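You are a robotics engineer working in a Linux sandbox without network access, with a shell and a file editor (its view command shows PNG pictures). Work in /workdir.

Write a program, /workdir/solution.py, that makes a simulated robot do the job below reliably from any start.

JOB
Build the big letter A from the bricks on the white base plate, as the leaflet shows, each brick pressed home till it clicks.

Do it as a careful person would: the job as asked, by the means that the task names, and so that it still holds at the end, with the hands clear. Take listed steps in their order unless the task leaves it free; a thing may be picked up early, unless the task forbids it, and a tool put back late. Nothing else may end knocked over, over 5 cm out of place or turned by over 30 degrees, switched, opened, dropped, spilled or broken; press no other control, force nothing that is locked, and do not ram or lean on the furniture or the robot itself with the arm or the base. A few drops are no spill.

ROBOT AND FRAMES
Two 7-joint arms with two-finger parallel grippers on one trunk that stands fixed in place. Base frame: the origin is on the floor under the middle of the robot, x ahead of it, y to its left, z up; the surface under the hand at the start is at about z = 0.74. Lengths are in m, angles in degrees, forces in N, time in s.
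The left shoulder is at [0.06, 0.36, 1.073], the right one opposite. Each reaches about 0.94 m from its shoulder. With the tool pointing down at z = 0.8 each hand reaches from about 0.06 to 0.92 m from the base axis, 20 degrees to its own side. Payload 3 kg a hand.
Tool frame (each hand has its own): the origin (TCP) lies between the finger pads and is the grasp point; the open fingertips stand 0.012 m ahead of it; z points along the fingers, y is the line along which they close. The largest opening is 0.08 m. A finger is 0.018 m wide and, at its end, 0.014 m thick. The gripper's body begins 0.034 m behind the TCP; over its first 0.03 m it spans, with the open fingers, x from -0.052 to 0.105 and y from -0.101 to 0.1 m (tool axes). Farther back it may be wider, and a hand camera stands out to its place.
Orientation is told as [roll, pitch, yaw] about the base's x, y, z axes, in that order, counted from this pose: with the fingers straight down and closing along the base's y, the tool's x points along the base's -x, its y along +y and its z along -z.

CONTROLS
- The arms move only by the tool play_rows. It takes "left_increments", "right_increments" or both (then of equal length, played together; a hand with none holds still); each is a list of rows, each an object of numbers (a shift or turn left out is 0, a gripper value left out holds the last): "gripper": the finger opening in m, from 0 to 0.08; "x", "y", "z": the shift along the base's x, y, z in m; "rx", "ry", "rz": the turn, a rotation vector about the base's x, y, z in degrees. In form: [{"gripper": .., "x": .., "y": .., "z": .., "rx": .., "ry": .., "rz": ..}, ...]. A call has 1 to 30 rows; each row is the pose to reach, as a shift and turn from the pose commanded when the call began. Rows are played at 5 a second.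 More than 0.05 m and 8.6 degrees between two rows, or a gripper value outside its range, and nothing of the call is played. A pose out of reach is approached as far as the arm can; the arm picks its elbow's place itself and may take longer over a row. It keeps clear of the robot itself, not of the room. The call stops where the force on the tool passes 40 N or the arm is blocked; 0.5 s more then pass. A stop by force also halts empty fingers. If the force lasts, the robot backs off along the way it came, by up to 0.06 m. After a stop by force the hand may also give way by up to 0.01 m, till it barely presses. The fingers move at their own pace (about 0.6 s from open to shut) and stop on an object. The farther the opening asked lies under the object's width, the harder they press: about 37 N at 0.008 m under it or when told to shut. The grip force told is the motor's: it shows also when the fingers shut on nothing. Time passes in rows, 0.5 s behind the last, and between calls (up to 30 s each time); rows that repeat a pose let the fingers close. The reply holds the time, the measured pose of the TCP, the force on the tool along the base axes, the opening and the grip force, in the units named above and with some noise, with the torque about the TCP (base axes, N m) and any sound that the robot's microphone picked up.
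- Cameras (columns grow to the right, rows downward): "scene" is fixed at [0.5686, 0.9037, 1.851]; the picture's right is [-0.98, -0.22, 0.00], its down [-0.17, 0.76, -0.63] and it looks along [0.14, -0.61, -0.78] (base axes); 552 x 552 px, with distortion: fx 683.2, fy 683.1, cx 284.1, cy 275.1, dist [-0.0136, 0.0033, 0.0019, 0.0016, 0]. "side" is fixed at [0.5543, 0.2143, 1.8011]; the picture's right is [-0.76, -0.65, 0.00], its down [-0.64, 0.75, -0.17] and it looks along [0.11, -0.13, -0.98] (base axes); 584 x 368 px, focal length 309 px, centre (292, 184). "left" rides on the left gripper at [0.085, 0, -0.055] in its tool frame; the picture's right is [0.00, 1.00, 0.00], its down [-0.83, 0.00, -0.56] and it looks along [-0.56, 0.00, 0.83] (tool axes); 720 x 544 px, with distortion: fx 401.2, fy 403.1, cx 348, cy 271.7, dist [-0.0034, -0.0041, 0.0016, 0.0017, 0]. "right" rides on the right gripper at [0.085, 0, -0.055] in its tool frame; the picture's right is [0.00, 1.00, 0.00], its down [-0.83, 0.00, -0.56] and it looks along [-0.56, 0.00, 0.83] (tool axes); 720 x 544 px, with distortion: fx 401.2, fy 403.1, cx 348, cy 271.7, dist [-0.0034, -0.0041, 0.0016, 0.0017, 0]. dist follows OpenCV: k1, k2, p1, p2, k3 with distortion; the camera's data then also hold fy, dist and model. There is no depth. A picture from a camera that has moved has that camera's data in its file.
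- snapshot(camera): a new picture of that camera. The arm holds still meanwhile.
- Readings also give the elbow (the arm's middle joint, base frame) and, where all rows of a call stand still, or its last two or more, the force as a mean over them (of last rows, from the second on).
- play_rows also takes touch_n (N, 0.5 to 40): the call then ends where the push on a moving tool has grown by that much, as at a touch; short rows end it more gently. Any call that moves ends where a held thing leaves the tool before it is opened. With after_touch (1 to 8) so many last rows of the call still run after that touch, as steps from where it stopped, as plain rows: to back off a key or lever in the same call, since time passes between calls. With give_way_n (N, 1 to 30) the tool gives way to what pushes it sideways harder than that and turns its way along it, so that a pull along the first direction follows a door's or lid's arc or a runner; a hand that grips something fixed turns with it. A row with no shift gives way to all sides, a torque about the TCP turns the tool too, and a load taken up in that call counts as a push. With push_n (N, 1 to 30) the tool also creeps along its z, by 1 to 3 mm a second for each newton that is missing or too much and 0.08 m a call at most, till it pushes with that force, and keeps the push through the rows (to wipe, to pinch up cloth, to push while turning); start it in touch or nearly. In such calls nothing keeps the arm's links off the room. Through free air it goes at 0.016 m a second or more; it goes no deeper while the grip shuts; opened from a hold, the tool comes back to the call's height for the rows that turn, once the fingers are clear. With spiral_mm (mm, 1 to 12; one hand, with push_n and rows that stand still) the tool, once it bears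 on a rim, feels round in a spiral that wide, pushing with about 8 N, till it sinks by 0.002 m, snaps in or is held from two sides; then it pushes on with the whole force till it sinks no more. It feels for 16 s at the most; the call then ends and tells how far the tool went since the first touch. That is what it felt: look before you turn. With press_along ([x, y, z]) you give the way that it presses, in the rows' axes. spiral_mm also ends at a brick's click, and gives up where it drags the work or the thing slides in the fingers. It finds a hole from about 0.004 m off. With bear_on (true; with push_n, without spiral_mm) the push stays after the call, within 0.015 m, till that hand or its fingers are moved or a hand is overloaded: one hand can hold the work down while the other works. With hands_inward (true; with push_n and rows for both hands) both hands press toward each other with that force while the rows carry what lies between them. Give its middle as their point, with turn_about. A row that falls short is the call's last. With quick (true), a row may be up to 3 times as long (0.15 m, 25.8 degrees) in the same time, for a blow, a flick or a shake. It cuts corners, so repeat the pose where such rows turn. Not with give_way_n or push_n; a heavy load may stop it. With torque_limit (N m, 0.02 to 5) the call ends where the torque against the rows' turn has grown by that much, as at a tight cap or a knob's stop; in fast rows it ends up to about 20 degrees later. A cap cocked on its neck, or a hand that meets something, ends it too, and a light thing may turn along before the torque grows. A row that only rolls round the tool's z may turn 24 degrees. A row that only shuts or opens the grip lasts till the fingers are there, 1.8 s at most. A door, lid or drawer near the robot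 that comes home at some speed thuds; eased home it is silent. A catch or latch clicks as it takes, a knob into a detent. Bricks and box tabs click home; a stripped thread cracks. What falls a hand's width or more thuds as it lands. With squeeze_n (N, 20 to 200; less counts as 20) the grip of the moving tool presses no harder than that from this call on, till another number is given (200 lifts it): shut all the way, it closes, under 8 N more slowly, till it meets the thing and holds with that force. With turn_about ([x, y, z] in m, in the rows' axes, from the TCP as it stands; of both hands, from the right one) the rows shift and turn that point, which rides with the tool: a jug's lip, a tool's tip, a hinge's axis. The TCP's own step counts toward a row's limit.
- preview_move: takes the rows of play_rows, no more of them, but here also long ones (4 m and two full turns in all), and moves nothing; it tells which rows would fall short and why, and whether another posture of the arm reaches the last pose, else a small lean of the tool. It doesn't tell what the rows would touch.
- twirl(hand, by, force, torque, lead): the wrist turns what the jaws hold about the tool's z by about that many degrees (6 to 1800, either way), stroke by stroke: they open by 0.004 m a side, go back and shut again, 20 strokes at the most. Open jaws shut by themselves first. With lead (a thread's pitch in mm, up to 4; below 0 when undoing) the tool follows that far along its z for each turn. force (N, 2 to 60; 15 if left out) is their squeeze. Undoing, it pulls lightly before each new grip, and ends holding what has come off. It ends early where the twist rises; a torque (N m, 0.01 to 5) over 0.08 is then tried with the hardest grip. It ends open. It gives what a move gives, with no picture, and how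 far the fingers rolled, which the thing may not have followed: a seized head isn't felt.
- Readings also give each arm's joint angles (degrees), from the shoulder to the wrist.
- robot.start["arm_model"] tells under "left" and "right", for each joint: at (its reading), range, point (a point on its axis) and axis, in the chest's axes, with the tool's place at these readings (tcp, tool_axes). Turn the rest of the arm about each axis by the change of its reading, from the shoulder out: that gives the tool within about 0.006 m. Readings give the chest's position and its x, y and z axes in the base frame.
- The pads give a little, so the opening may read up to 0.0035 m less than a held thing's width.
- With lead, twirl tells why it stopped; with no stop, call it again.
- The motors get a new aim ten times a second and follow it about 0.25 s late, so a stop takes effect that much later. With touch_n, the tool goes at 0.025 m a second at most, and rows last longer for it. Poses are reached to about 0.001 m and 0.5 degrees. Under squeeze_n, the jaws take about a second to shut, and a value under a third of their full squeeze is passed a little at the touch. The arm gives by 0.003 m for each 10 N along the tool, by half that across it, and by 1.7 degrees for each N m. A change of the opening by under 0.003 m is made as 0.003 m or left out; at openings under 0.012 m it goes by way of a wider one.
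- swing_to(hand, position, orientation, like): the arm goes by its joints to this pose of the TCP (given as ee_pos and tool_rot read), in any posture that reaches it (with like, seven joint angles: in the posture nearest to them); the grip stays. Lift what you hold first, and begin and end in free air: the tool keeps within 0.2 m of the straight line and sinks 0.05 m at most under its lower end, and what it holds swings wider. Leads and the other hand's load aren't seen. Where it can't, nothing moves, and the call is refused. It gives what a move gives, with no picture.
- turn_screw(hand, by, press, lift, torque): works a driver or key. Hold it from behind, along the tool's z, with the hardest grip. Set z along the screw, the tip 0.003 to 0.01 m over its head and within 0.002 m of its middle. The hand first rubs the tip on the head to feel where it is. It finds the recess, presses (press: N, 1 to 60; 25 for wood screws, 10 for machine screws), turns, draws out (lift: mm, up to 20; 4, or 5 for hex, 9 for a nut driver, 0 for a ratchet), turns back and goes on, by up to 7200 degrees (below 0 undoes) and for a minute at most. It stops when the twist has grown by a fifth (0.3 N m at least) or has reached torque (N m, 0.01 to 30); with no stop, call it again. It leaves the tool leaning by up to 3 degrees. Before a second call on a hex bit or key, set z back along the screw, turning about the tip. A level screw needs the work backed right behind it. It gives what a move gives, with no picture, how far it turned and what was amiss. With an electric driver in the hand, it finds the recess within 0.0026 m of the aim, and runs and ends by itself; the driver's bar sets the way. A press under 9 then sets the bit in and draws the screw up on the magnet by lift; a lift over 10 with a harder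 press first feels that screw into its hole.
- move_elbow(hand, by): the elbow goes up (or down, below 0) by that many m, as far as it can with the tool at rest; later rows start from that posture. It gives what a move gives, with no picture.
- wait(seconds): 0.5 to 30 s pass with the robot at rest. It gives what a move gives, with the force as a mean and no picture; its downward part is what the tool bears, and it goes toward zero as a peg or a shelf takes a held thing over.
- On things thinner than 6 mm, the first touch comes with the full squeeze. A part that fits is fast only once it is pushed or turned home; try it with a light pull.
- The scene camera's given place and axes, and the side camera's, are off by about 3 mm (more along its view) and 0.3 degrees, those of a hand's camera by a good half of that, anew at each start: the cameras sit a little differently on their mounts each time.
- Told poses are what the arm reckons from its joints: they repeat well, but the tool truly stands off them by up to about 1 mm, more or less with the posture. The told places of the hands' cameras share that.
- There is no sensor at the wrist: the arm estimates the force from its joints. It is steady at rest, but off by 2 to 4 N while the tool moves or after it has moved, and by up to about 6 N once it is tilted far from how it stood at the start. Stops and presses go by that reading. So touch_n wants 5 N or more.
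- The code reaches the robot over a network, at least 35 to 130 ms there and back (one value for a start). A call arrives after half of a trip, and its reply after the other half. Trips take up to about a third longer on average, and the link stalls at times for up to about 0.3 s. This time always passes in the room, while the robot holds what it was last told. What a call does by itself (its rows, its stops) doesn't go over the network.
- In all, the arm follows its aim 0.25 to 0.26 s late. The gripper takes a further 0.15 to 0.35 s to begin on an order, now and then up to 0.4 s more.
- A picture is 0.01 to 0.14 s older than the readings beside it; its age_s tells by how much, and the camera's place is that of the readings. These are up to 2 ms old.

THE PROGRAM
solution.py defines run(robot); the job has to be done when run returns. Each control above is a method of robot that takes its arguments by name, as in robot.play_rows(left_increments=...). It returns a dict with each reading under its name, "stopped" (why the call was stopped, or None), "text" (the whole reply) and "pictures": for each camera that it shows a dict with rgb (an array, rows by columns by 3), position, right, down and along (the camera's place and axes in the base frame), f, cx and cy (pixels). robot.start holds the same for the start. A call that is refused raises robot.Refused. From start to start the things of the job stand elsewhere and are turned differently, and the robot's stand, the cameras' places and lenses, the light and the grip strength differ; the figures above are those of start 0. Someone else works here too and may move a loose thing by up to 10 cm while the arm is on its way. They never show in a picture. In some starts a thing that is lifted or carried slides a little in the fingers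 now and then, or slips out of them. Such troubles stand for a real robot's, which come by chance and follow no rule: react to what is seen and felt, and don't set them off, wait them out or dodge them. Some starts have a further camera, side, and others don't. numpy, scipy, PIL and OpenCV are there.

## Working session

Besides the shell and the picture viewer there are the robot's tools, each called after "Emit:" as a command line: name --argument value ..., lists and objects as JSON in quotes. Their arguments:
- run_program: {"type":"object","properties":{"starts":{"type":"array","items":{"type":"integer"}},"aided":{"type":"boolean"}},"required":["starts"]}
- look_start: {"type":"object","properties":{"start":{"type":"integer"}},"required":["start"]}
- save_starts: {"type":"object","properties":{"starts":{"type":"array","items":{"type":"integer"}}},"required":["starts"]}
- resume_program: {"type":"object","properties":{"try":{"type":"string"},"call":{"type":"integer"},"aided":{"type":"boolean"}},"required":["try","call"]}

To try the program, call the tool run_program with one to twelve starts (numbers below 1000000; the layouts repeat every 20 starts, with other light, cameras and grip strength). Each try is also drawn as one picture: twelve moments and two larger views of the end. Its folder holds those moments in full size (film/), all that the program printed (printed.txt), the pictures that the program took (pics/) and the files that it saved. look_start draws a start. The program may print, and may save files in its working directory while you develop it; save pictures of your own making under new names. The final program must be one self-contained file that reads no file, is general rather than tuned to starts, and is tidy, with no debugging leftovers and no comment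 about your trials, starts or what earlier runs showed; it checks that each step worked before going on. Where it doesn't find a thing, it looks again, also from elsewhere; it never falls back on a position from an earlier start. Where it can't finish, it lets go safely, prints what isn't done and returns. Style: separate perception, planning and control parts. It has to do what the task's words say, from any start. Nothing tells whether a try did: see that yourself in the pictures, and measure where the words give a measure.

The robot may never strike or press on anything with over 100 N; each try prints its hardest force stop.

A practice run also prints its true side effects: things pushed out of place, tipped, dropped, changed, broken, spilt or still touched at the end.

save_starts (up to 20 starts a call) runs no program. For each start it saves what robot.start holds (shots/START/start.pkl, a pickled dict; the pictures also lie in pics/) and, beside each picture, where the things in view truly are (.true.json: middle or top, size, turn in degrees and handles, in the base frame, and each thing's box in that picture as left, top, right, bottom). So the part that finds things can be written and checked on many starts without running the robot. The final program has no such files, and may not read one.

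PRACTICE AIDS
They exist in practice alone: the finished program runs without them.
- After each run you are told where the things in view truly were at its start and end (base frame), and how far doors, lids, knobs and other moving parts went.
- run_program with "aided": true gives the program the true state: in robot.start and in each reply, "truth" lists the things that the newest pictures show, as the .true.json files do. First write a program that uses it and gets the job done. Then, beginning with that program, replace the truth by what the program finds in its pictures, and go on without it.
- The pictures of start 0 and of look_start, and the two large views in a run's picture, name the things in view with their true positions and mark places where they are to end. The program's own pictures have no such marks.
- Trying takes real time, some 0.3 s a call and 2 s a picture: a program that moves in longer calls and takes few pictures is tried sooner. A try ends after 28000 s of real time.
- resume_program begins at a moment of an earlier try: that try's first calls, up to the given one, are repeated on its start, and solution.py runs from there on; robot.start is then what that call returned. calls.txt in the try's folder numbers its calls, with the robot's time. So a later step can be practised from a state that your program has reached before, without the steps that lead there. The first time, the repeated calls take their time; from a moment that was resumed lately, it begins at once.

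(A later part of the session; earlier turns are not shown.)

View /workdir/dev/scenes.png

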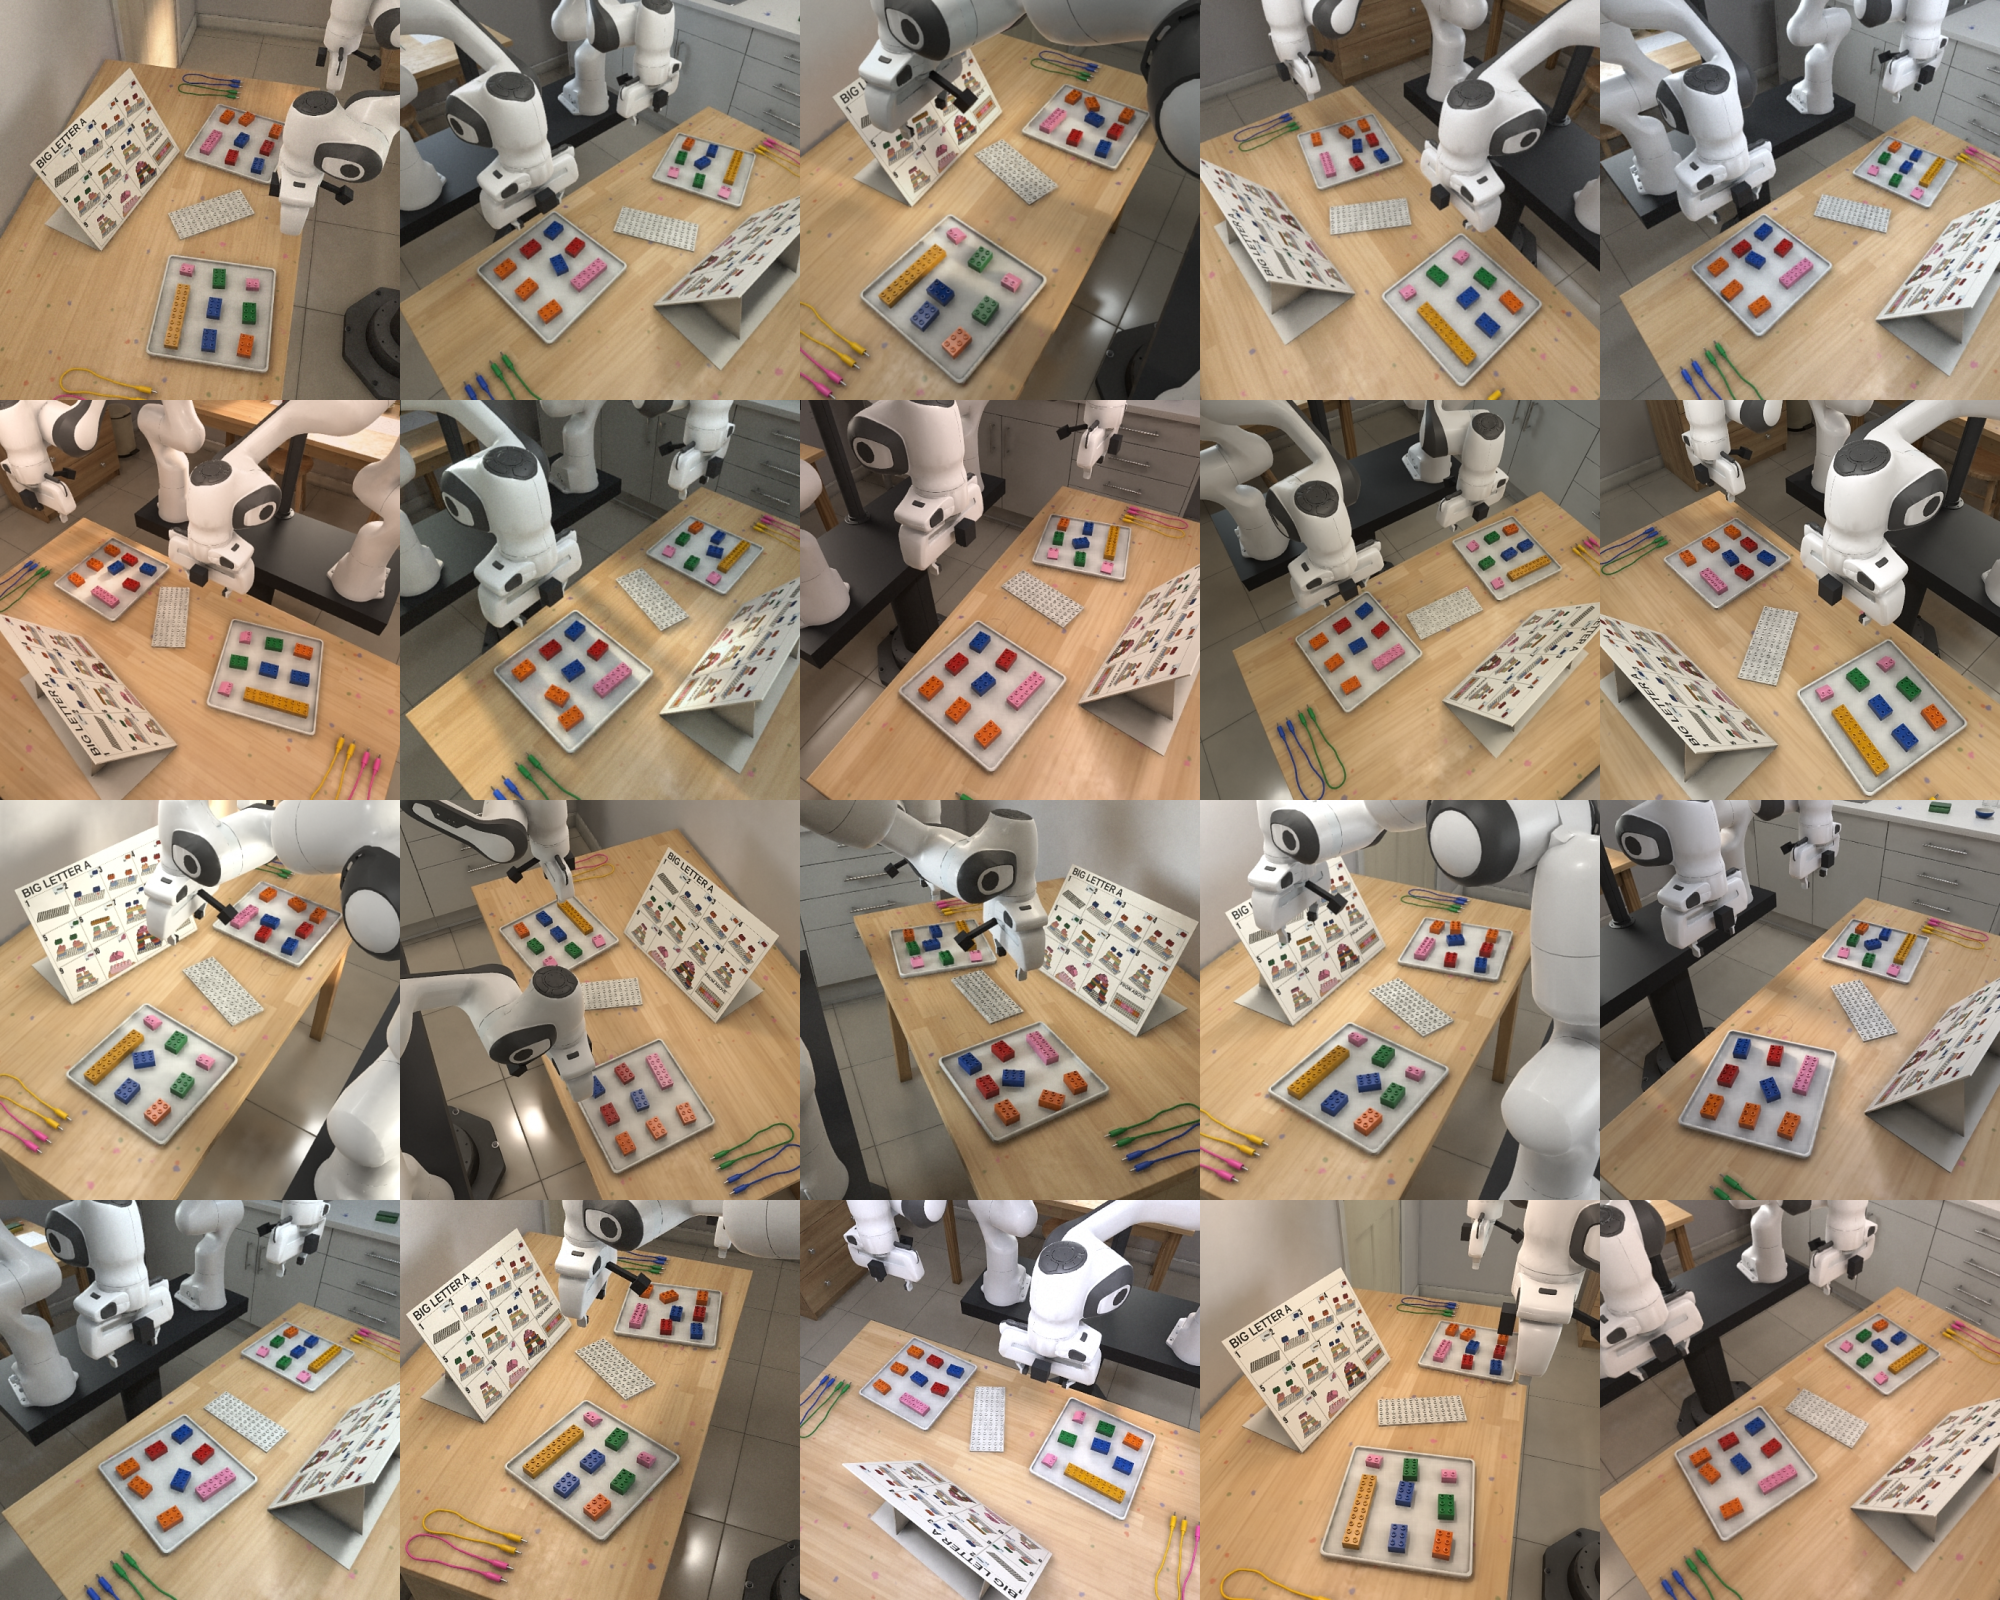

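```bash
cd /workdir; cat > dev/cam.py <<'E'
import numpy as np, cv2, pickle, json
def load(s): return pickle.load(open(f'/workdir/shots/{s}/start.pkl','rb'))
def ray(p,u,v):
    K=np.array([[p['f'],0,p['cx']],[0,p.get('fy',p['f']),p['cy']],[0,0,1.]])
    n=cv2.undistortPoints(np.array([[[u,v]]],float),K,np.array(p.get('dist',np.zeros(5)),float))[0,0]
    return np.array(p['right'])*n[0]+np.array(p['down'])*n[1]+np.array(p['along'])
def onplane(p,u,v,z):
    d=ray(p,u,v); o=np.array(p['position']); return o+d*(z-o[2])/d[2]
E
python3 - <<'E'
import cv2
im=cv2.imread('/workdir/shots/10/pics/000_scene.png')
cv2.imwrite('/workdir/dev/a.png',cv2.resize(im,None,fx=2,fy=2,interpolation=cv2.INTER_CUBIC))
E
```

```text
(no output)
```

View /workdir/dev/a.png

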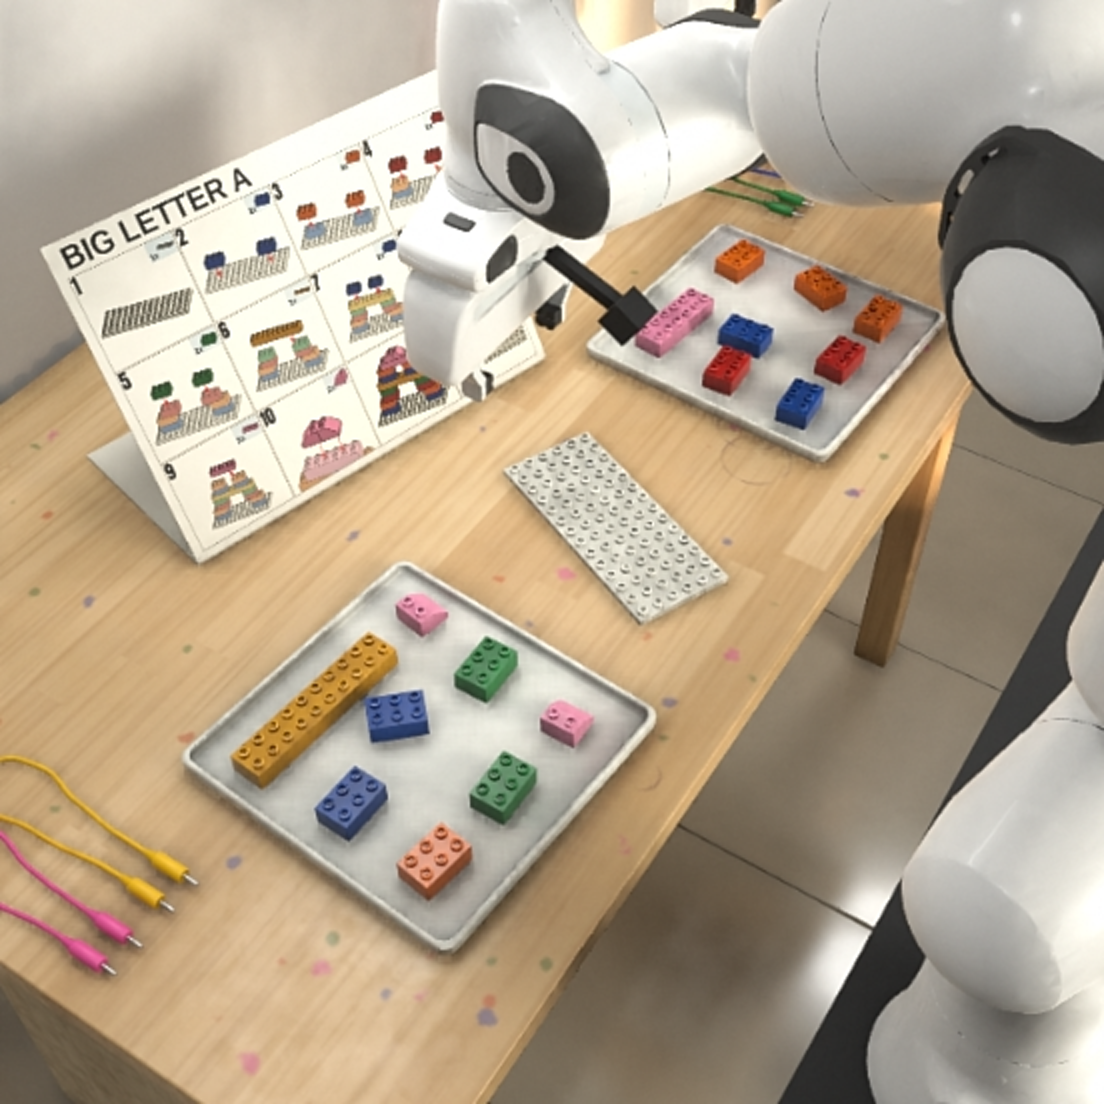

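View /workdir/shots/10/pics/000_side.png

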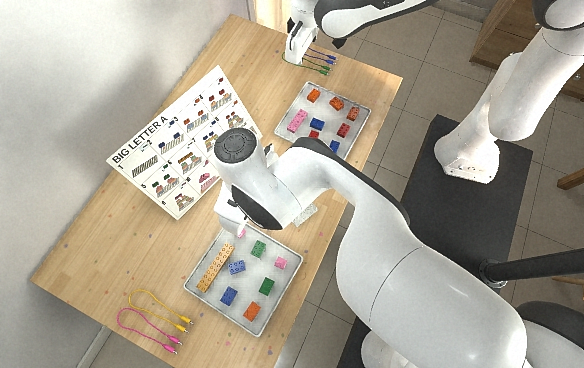

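```bash
cd /workdir/dev; python3 - <<'E'
from cam import *
s=load(10); a=s['pictures']['scene']; b=s['pictures']['side']
def tri(pa,pb):
    A=np.zeros((3,3));B=np.zeros(3)
    for p,uv in ((a,pa),(b,pb)):
        d=ray(p,*uv);d/=np.linalg.norm(d);M=np.eye(3)-np.outer(d,d);A+=M;B+=M@p['position']
    return np.linalg.solve(A,B)
print('TL',tri((20,123),(106,159)))
print('BL',tri((100,281),(177,220)), onplane(a,100,281,.74))
print('BR',onplane(a,272,177,.74))
print('TR',onplane(b,220,66,.99))
E
```

```text
TL [0.9809142  0.25156464 0.99227579]
BL [0.82936511 0.29415155 0.73263425] [0.82654085 0.2991695  0.74      ]
BR [ 0.72359334 -0.10618426  0.74      ]
TR [ 0.86328894 -0.15866982  0.99      ]
```

```bash
cd /workdir; cat > solution.py <<'E'
import numpy as np
from scipy.spatial.transform import Rotation as Rot
R0=np.diag([-1.,1,-1])
def run(robot):
    BL=np.array([0.8265,0.299,0.74]); BR=np.array([0.7236,-0.106,0.74]); TL=np.array([0.981,0.2516,0.992])
    ex=BR-BL; ey=TL-BL
    rpy=[0,-24,-14.2]
    R=Rot.from_euler('xyz',rpy,degrees=True).as_matrix()@R0
    along=R@np.array([-0.563,0,0.8265])
    for (u,v,d) in [(0.5,0.6,0.36),(0.25,0.8,0.18),(0.5,0.8,0.18),(0.75,0.8,0.18),(0.75,0.55,0.18),(0.5,0.55,0.18),(0.25,0.55,0.18),(0.25,0.27,0.17),(0.5,0.27,0.17),(0.65,0.25,0.15),(0.85,0.25,0.15)]:
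        c=BL+u*ex+v*ey-along*d
        p=c-R@np.array([0.085,0,-0.055])
        try:
            r=robot.swing_to(hand='left',position=[float(x) for x in p],orientation=rpy)
            print(r['text'])
        except robot.Refused as e:
            print('ref',e); continue
        r=robot.snapshot(camera='left')
        print(r['text'], list(r.keys()), list(r['pictures']))
    r=robot.play_rows(left_increments=[{'z':0.02},{'z':0.04}])
    print(r['text'], list(r.keys()), list(r['pictures']))
    r=robot.preview_move(left_increments=[{'z':0.02},{'x':0.5}])
    print(r)
E
```

```text
(no output)
```

Emit:
run_program --starts '[10]'

```text
start 10: the program ran to its end; ended at 21 s after 24 calls; force stops 0; side effects: none; picture: runs/002_start10/film.png
truly, at the start (base frame, m): white base plate middle [0.536, 0.05, 0.745], turned 156.0 degrees; blue two-by-three brick middle [0.553, -0.242, 0.757], turned 1.0 degrees; blue two-by-three brick middle [0.46, -0.179, 0.757], turned -86.0 degrees; orange two-by-three brick middle [0.524, -0.357, 0.757], turned -23.0 degrees; orange two-by-three brick middle [0.461, 0.429, 0.757], turned -98.0 degrees; red two-by-three brick middle [0.455, -0.261, 0.757], turned -94.0 degrees; red two-by-three brick middle [0.544, -0.184, 0.757], turned -87.0 degrees; green two-by-three brick middle [0.531, 0.259, 0.757], turned -89.0 degrees; green two-by-three brick middle [0.454, 0.348, 0.757], turned -90.0 degrees; yellow two-by-ten brick middle [0.624, 0.366, 0.757], turned -95.0 degrees; blue two-by-three brick middle [0.565, 0.338, 0.757], turned -136.0 degrees; blue two-by-three brick middle [0.545, 0.423, 0.757], turned -92.0 degrees; orange two-by-three brick middle [0.618, -0.352, 0.757], turned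 -99.0 degrees; orange two-by-three brick middle [0.451, -0.343, 0.757], turned -92.0 degrees; pink two-by-six brick middle [0.626, -0.222, 0.757], turned -96.0 degrees; pink two-by-two sloped brick middle [0.448, 0.266, 0.757], turned -89.0 degrees
truly, at the end (base frame, m): white base plate middle [0.536, 0.05, 0.745], turned 156.0 degrees; blue two-by-three brick middle [0.553, -0.242, 0.757], turned 1.0 degrees; blue two-by-three brick middle [0.46, -0.179, 0.757], turned -86.0 degrees; orange two-by-three brick middle [0.524, -0.357, 0.757], turned -23.0 degrees; orange two-by-three brick middle [0.461, 0.429, 0.757], turned -98.0 degrees; red two-by-three brick middle [0.455, -0.261, 0.757], turned -94.0 degrees; red two-by-three brick middle [0.544, -0.184, 0.757], turned -87.0 degrees; green two-by-three brick middle [0.531, 0.259, 0.757], turned -89.0 degrees; green two-by-three brick middle [0.454, 0.348, 0.757], turned -90.0 degrees; yellow two-by-ten brick middle [0.624, 0.366, 0.757], turned -95.0 degrees; blue two-by-three brick middle [0.565, 0.338, 0.757], turned -136.0 degrees; blue two-by-three brick middle [0.545, 0.423, 0.757], turned -92.0 degrees; orange two-by-three brick middle [0.618, -0.352, 0.757], turned -99.0 degrees; orange two-by-three brick middle [0.451, -0.343, 0.757], turned -92.0 degrees; pink two-by-six brick middle [0.626, -0.222, 0.757], turned -96.0 degrees; pink two-by-two sloped brick middle [0.448, 0.266, 0.757], turned -89.0 degrees
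ngles: [5.3, 4.8, 3.3, 113.9, -0.3, 61.4, 8.7]
right_elbow: [0.1668, -0.3449, 1.3811]
chest position: [-0.0, -0.0001, 1.0731]
chest axes: [[1.0, 0.0, 0.0], [0.0, 1.0, 0.0001], [0.0, -0.0001, 1.0]]
taken ['stopped', 'text', 'taken', 'pictures'] ['left']
t: 18.4
left_ee_pos: [0.7504, -0.0495, 0.8666]
left_tool_rot: [0.1, -23.8, -14.3]
left_wrist_force: [1.9, 0.0, -0.7]
left_torque: [0.05, 0.27, -0.03]
left_grip_width: 0.08
left_grasp_force: 0.1
left_joint angles: [43.7, 51.9, -15.9, 79.9, 8.1, 27.1, 15.4]
left_elbow: [0.2912, 0.1711, 1.205]
right_ee_pos: [0.6271, -0.2747, 1.0627]
right_tool_rot: [0.0, 0.0, 0.0]
right_wrist_force: [1.5, 0.3, 1.3]
right_torque: [-0.1, 0.14, 0.06]
right_grip_width: 0.08
right_grasp_force: 0.0
right_joint angles: [5.4, 4.9, 3.3, 113.8, -0.3, 61.4, 8.8]
right_elbow: [0.1679, -0.3451, 1.381]
chest position: [-0.0, -0.0, 1.0731]
chest axes: [[1.0, -0.0001, 0.0001], [0.0001, 1.0, 0.0], [-0.0001, 0.0, 1.0]]
taken ['stopped', 'text', 'taken', 'pictures'] ['left']
t: 20.3
left_ee_pos: [0.7508, -0.0502, 0.9059]
left_tool_rot: [0.0, -23.9, -14.3]
left_wrist_force: [1.0, -0.4, 0.1]
left_torque: [0.07, 0.3, 0.01]
left_grip_width: 0.08
left_grasp_force: 0.1
left_joint angles: [44.1, 48.2, -16.4, 80.4, 7.4, 30.2, 15.5]
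left_elbow: [0.2829, 0.176, 1.2249]
right_ee_pos: [0.6272, -0.2747, 1.0629]
right_tool_rot: [0.0, 0.0, 0.0]
right_wrist_force: [2.0, 0.3, 1.5]
right_torque: [-0.07, 0.21, 0.07]
right_grip_width: 0.08
right_grasp_force: 0.1
right_joint angles: [5.4, 4.9, 3.3, 113.7, -0.3, 61.4, 8.7]
right_elbow: [0.1679, -0.3451, 1.381]
left joints allow a turn about the tool's z of: [250.0, -120.0]
chest position: [-0.0, 0.0001, 1.0731]
chest axes: [[1.0, 0.0, 0.0], [0.0, 1.0, 0.0], [0.0, 0.0, 1.0]] ['stopped', 'text', 't', 'left_ee_pos', 'left_tool_rot', 'left_wrist_force', 'left_torque', 'left_grip_width', 'left_grasp_force', 'left_joint angles', 'left_elbow', 'right_ee_pos', 'right_tool_rot', 'right_wrist_force', 'right_torque', 'right_grip_width', 'right_grasp_force', 'right_joint angles', 'right_elbow', "left joints allow a turn about the tool's z of", 'chest position', 'chest axes', 'pictures'] []
{'stopped': None, 'text': 'left hand would fall short: row 2 (row 2: the arm is stretched; short by 0.411 m and 0.0 degrees; no clear posture reaches the last pose from here)', 'left hand would fall short': 'row 2 (row 2: the arm is stretched; short by 0.411 m and 0.0 degrees; no clear posture reaches the last pose from here)', 'pictures': {}}
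```

```bash
cd /workdir; ls -R runs/002_start10 | head -70; cat runs/002_start10/calls.txt; head -50 runs/002_start10/printed.txt
```

```text
runs/002_start10:
calls.txt
film
film.png
pics
printed.txt
solution.py

runs/002_start10/film:
00_0s.png
01_0s.png
02_5s.png
03_5s.png
04_5s.png
05_10s.png
06_10s.png
07_16s.png
08_16s.png
09_16s.png
10_21s.png
11_21s.png

runs/002_start10/pics:
000_left.json
000_left.png
000_right.json
000_right.png
000_scene.json
000_scene.png
000_side.json
000_side.png
002_left.json
002_left.png
004_left.json
004_left.png
007_left.json
007_left.png
009_left.json
009_left.png
011_left.json
011_left.png
013_left.json
013_left.png
016_left.json
016_left.png
018_left.json
018_left.png
021_left.json
021_left.png
023_left.json
023_left.png
025_left.json
025_left.png
1 1.4 s swing_to
2 1.5 s snapshot
3 3.8 s swing_to
4 3.9 s snapshot
5 5.1 s swing_to
6 5.2 s snapshot
7 6.5 s swing_to
8 6.6 s snapshot
9 8.1 s swing_to
10 8.2 s snapshot
11 10.1 s swing_to
12 10.2 s snapshot
13 12.1 s swing_to
14 12.2 s snapshot
15 14.1 s swing_to
16 14.2 s snapshot
17 16.1 s swing_to
18 16.2 s snapshot
19 17.3 s swing_to
20 17.4 s snapshot
21 18.4 s swing_to
22 18.5 s snapshot
23 20.3 s play_rows
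24 20.4 s preview_move
t: 1.4
left_ee_pos: [0.6682, 0.1182, 1.0643]
left_tool_rot: [0.1, -23.7, -14.4]
left_wrist_force: [1.4, 0.0, 0.2]
left_torque: [-0.16, 0.33, -0.04]
left_grip_width: 0.08
left_grasp_force: 0.2
left_joint angles: [23.4, 8.8, -1.4, 116.3, -5.5, 31.5, 11.7]
left_elbow: [0.18, 0.31, 1.3729]
right_ee_pos: [0.6275, -0.2746, 1.0624]
right_tool_rot: [0.0, 0.0, 0.0]
right_wrist_force: [1.0, -0.2, 0.8]
right_torque: [0.01, 0.11, 0.0]
right_grip_width: 0.08
right_grasp_force: 0.0
right_joint angles: [5.4, 4.9, 3.3, 113.7, -0.3, 61.4, 8.8]
right_elbow: [0.1679, -0.345, 1.381]
chest position: [-0.0, -0.0001, 1.0731]
chest axes: [[1.0, -0.0001, 0.0], [0.0001, 1.0, 0.0001], [0.0, -0.0001, 1.0]]
taken ['stopped', 'text', 'taken', 'pictures'] ['left']
t: 3.8
left_ee_pos: [0.8728, 0.172, 1.0209]
left_tool_rot: [0.0, -23.8, -14.4]
left_wrist_force: [1.1, -0.6, 1.2]
left_torque: [-0.08, 0.19, -0.01]
left_grip_width: 0.08
left_grasp_force: 0.1
left_joint angles: [13.1, 45.3, -0.3, 65.9, 1.1, 45.1, -2.0]
left_elbow: [0.335, 0.2961, 1.2369]
right_ee_pos: [0.6275, -0.2744, 1.0625]
right_tool_rot: [0.0, 0.0, 0.0]
right_wrist_force: [1.4, 0.8, 0.6]
right_torque: [-0.09, 0.17, 0.0]
right_grip_width: 0.08
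right_grasp_force: 0.0
right_joint angles: [5.4, 4.9, 3.3, 113.7, -0.3, 61.4, 8.7]
right_elbow: [0.1679, -0.345, 1.381]
chest position: [-0.0, 0.0001, 1.0731]
chest axes: [[1.0, 0.0, 0.0], [0.0, 1.0, 0.0], [0.0, 0.0, 1.0]]
taken ['stopped', 'text', 'taken', 'pictures'] ['left']
t: 5.1
left_ee_pos: [0.8469, 0.0707, 1.0211]
left_tool_rot: [0.1, -23.8, -14.4]
left_wrist_force: [1.9, -1.8, -0.5]
left_torque: [0.01, 0.34, 0.12]
left_grip_width: 0.08
left_grasp_force: 0.2
left_joint angles: [21.5, 46.5, -1.5, 63.7, -2.1, 46.2, 7.4]
left_elbow: [0.3271, 0.2571, 1.231]
right_ee_pos: [0.6272, -0.2748, 1.0626]
```

```bash
cd /workdir; python3 - <<'E'
import cv2,numpy as np
d='runs/002_start10/pics/'
def L(n,f=2): return cv2.resize(cv2.imread(d+f'{n:03d}_left.png')[::-1,::-1],None,fx=f,fy=f,interpolation=cv2.INTER_CUBIC)
for n in [2,4,7,9,11,13,16,18,21,23,25]: cv2.imwrite(f'dev/l{n}.png',L(n))
E
```

```text
(no output)
```

View /workdir/dev/l2.png

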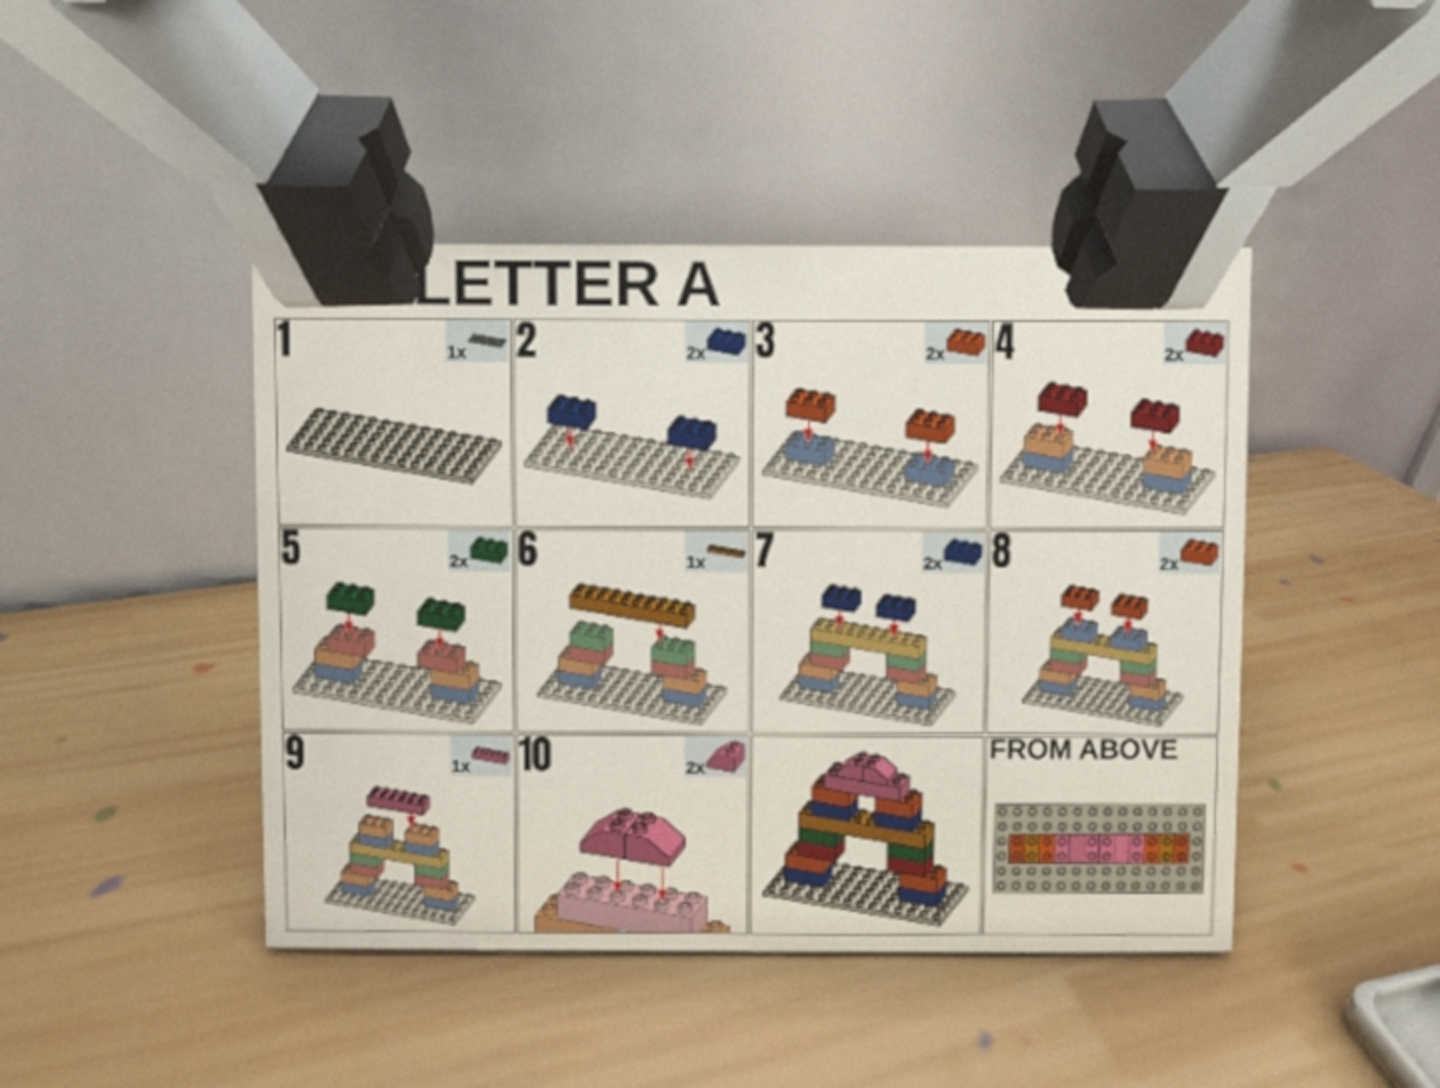

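View /workdir/dev/l25.png

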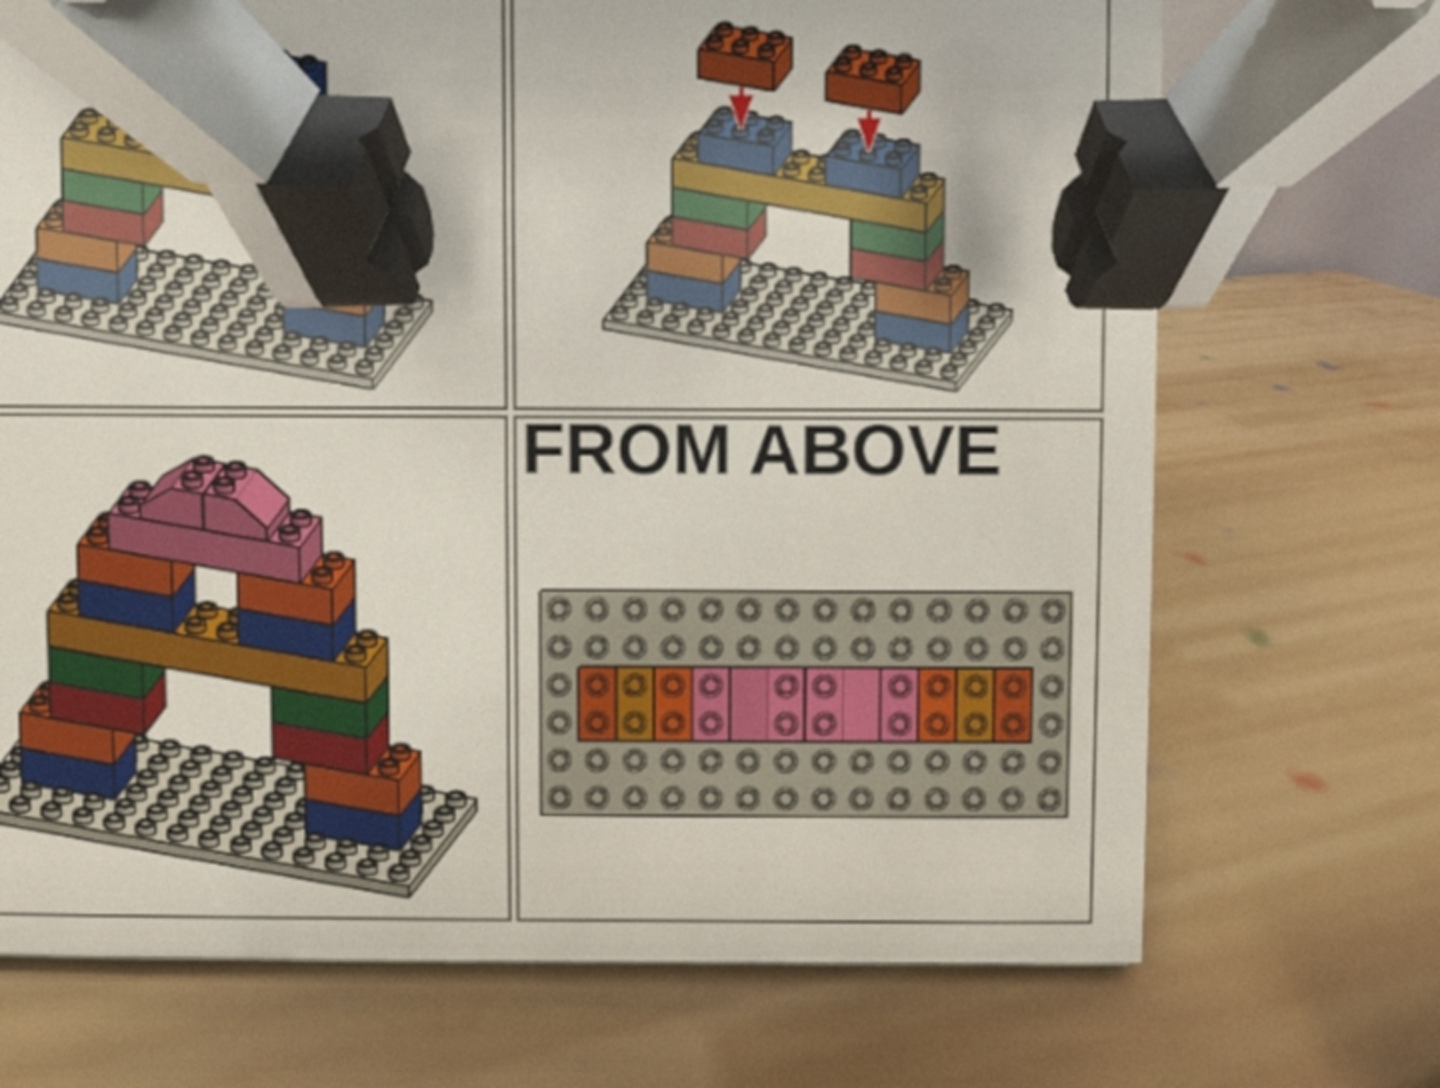

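```bash
cd /workdir; python3 - <<'E'
import cv2,numpy as np
d='runs/002_start10/pics/'
def L(n): return cv2.imread(d+f'{n:03d}_left.png')[::-1,::-1][130:]
cv2.imwrite('dev/a.png',np.vstack([np.hstack([L(4),L(9)]),np.hstack([L(16),L(11)]),np.hstack([L(18),L(23)])]))
E
cat > solution.py <<'E'
import numpy as np
from scipy.spatial.transform import Rotation as Rot
R0=np.diag([-1.,1,-1])
def RR(rpy): return Rot.from_euler('xyz',rpy,degrees=True).as_matrix()@R0
def brief(r,h):
    print('  ',{k:v for k,v in r.items() if (k.startswith(h) and 'elbow' not in k) or not (k.startswith(('left','right','chest','text','pictures','truth')))})
class Arm:
    def __init__(s,robot,h):
        s.robot=robot;s.h=h;s.r=robot.start; s.sync()
    def sync(s):
        s.p=np.array(s.r[s.h+'_ee_pos']); s.R=RR(s.r[s.h+'_tool_rot'])
    def rows(s,rows,**kw):
        s.r=s.robot.play_rows(**{s.h+'_increments':rows},**kw); brief(s.r,s.h); return s.r
    def go(s,p,rpy,g=None,step=0.04,hold=1,**kw):
        p=np.array(p,float);R=RR(rpy)
        d=p-s.p; w=Rot.from_matrix(R@s.R.T).as_rotvec(degrees=True)
        n=int(max(1,np.ceil(np.linalg.norm(d)/step),np.ceil(np.linalg.norm(w)/8)))
        rows=[dict(zip(('x','y','z','rx','ry','rz'),map(float,np.r_[d,w]*min(1,(i+1)/n)))) for i in range(n+hold)]
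        if g is not None:
            for r in rows: r['gripper']=g
        print('go',p,rpy,g,kw)
        s.rows(rows,**kw); s.p=p;s.R=R
        if s.r['stopped']: s.sync()
    def snap(s): return s.robot.snapshot(camera=s.h)
def run(robot):
    a=Arm(robot,'left')
    a.go([0.545,0.423,0.85],[0,0,-92]); a.snap()
    a.go([0.545,0.423,0.80],[0,0,-92],g=0.05); a.snap()
    a.go([0.545,0.423,0.7635],[0,0,-92],step=0.01); a.snap()
    a.rows([{'gripper':0.0}]); a.snap()
    a.go([0.545,0.423,0.85],[0,0,-92]); a.snap()
    u=np.array([np.cos(np.radians(-24)),np.sin(np.radians(-24))])
    t=np.array([0.536,0.05])+0.072*u
    a.go([*t,0.85],[0,0,-24]); a.snap()
    a.go([*t,0.80],[0,0,-24]); a.snap()
    a.go([*t,0.778],[0,0,-24]); a.snap()
    a.go([*t,0.760],[0,0,-24],step=0.003,touch_n=8); a.snap()
    print(a.r['text'])
    a.rows([{}]*8,push_n=25); a.snap()
    print(a.r['text'])
    a.rows([{}]*8,push_n=25,spiral_mm=3); a.snap()
    print(a.r['text'])
    a.rows([{'gripper':0.05}]); a.sync(); a.snap()
    a.go([*t,0.83],[0,0,-24]); a.snap()
E
```

```text
(no output)
```

Emit:
run_program --starts '[10]' --aided true

```text
start 10: the program ran to its end; ended at 40 s after 26 calls; force stops 0; side effects: none; picture: runs/003_start10/film.png
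truly, at the start (base frame, m): white base plate middle [0.536, 0.05, 0.745], turned 156.0 degrees; blue two-by-three brick middle [0.553, -0.242, 0.757], turned 1.0 degrees; blue two-by-three brick middle [0.46, -0.179, 0.757], turned -86.0 degrees; orange two-by-three brick middle [0.524, -0.357, 0.757], turned -23.0 degrees; orange two-by-three brick middle [0.461, 0.429, 0.757], turned -98.0 degrees; red two-by-three brick middle [0.455, -0.261, 0.757], turned -94.0 degrees; red two-by-three brick middle [0.544, -0.184, 0.757], turned -87.0 degrees; green two-by-three brick middle [0.531, 0.259, 0.757], turned -89.0 degrees; green two-by-three brick middle [0.454, 0.348, 0.757], turned -90.0 degrees; yellow two-by-ten brick middle [0.624, 0.366, 0.757], turned -95.0 degrees; blue two-by-three brick middle [0.565, 0.338, 0.757], turned -136.0 degrees; blue two-by-three brick middle [0.545, 0.423, 0.757], turned -92.0 degrees; orange two-by-three brick middle [0.618, -0.352, 0.757], turned -99.0 degrees; orange two-by-three brick middle [0.451, -0.343, 0.757], turned -92.0 degrees; pink two-by-six brick middle [0.626, -0.222, 0.757], turned -96.0 degrees; pink two-by-two sloped brick middle [0.448, 0.266, 0.757], turned -89.0 degrees
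truly, at the end (base frame, m): white base plate middle [0.538, 0.049, 0.745], turned 157.0 degrees; blue two-by-three brick middle [0.553, -0.242, 0.757], turned 1.0 degrees; blue two-by-three brick middle [0.46, -0.179, 0.757], turned -86.0 degrees; orange two-by-three brick middle [0.524, -0.357, 0.757], turned -23.0 degrees; orange two-by-three brick middle [0.461, 0.429, 0.757], turned -98.0 degrees; red two-by-three brick middle [0.455, -0.261, 0.757], turned -94.0 degrees; red two-by-three brick middle [0.544, -0.184, 0.757], turned -87.0 degrees; green two-by-three brick middle [0.531, 0.259, 0.757], turned -89.0 degrees; green two-by-three brick middle [0.454, 0.348, 0.757], turned -90.0 degrees; yellow two-by-ten brick middle [0.624, 0.366, 0.757], turned -95.0 degrees; blue two-by-three brick middle [0.565, 0.338, 0.757], turned -136.0 degrees; blue two-by-three brick middle [0.604, 0.021, 0.758], turned -23.0 degrees; orange two-by-three brick middle [0.618, -0.352, 0.757], turned -99.0 degrees; orange two-by-three brick middle [0.451, -0.343, 0.757], turned -92.0 degrees; pink two-by-six brick middle [0.626, -0.222, 0.757], turned -96.0 degrees; pink two-by-two sloped brick middle [0.448, 0.266, 0.757], turned -89.0 degrees
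orce: 0.0
right_joint angles: [5.4, 4.9, 3.3, 113.7, -0.3, 61.4, 8.7]
right_elbow: [0.1679, -0.345, 1.381]
left joints allow a turn about the tool's z of: [250.0, -140.0]
chest position: [-0.0005, 0.0001, 1.0729]
chest axes: [[1.0, 0.0, 0.0006], [0.0, 1.0, -0.0001], [-0.0006, 0.0001, 1.0]]
heard: click
   {'stopped': None, 't': 36.6, 'left_ee_pos': [0.605, 0.0216, 0.764], 'left_tool_rot': [0.1, -0.2, -22.8], 'left_wrist_force': [-1.9, 0.4, 8.2], 'left_mean force': [0.8, 0.06, 7.69], 'left_torque': [-0.03, -0.09, 0.17], 'left_grip_width': 0.0309, 'left_grasp_force': 32.3, 'left_joint angles': [36.9, 43.1, -5.2, 104.2, 6.2, 32.8, 5.1], "left joints allow a turn about the tool's z of": [250.0, -140.0], 'the left tool went since the first touch': [0.0014, 0.0019, -0.0006]}
t: 36.6
left_ee_pos: [0.605, 0.0216, 0.764]
left_tool_rot: [0.1, -0.2, -22.8]
left_wrist_force: [-1.9, 0.4, 8.2]
left_mean force: [0.8, 0.06, 7.69]
left_torque: [-0.03, -0.09, 0.17]
left_grip_width: 0.0309
left_grasp_force: 32.3
left_joint angles: [36.9, 43.1, -5.2, 104.2, 6.2, 32.8, 5.1]
left_elbow: [0.2851, 0.2, 1.2481]
right_ee_pos: [0.6274, -0.2743, 1.0625]
right_tool_rot: [0.0, 0.0, 0.0]
right_wrist_force: [1.2, 1.4, -0.4]
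right_mean force: [1.84, 1.76, 0.49]
right_torque: [-0.27, 0.15, -0.03]
right_grip_width: 0.08
right_grasp_force: 0.0
right_joint angles: [5.4, 4.9, 3.3, 113.7, -0.3, 61.4, 8.7]
right_elbow: [0.1679, -0.345, 1.381]
left joints allow a turn about the tool's z of: [250.0, -140.0]
the left tool went since the first touch: [0.0014, 0.0019, -0.0006]
chest position: [-0.0001, -0.0, 1.0729]
chest axes: [[1.0, 0.0, 0.0002], [0.0, 1.0, 0.0], [-0.0002, 0.0, 1.0]]
   {'stopped': None, 't': 38.4, 'left_ee_pos': [0.6049, 0.0217, 0.7639], 'left_tool_rot': [0.1, -0.3, -23.0], 'left_wrist_force': [1.0, -0.7, -0.8], 'left_mean force': [0.97, -0.77, -0.69], 'left_torque': [0.08, 0.1, 0.12], 'left_grip_width': 0.0499, 'left_grasp_force': 0.1, 'left_joint angles': [36.9, 43.0, -5.1, 104.3, 6.2, 32.7, 5.0], "left joints allow a turn about the tool's z of": [250.0, -140.0]}
go [0.60177527 0.02071496 0.83      ] [0, 0, -24] None {}
   {'stopped': None, 't': 39.8, 'left_ee_pos': [0.6018, 0.021, 0.8266], 'left_tool_rot': [-0.1, 0.4, -24.3], 'left_wrist_force': [1.5, -0.8, 0.2], 'left_torque': [-0.03, 0.2, 0.24], 'left_grip_width': 0.0499, 'left_grasp_force': 0.0, 'left_joint angles': [37.0, 35.3, -5.2, 106.4, 5.0, 38.9, 4.5], "left joints allow a turn about the tool's z of": [250.0, -140.0]}
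```

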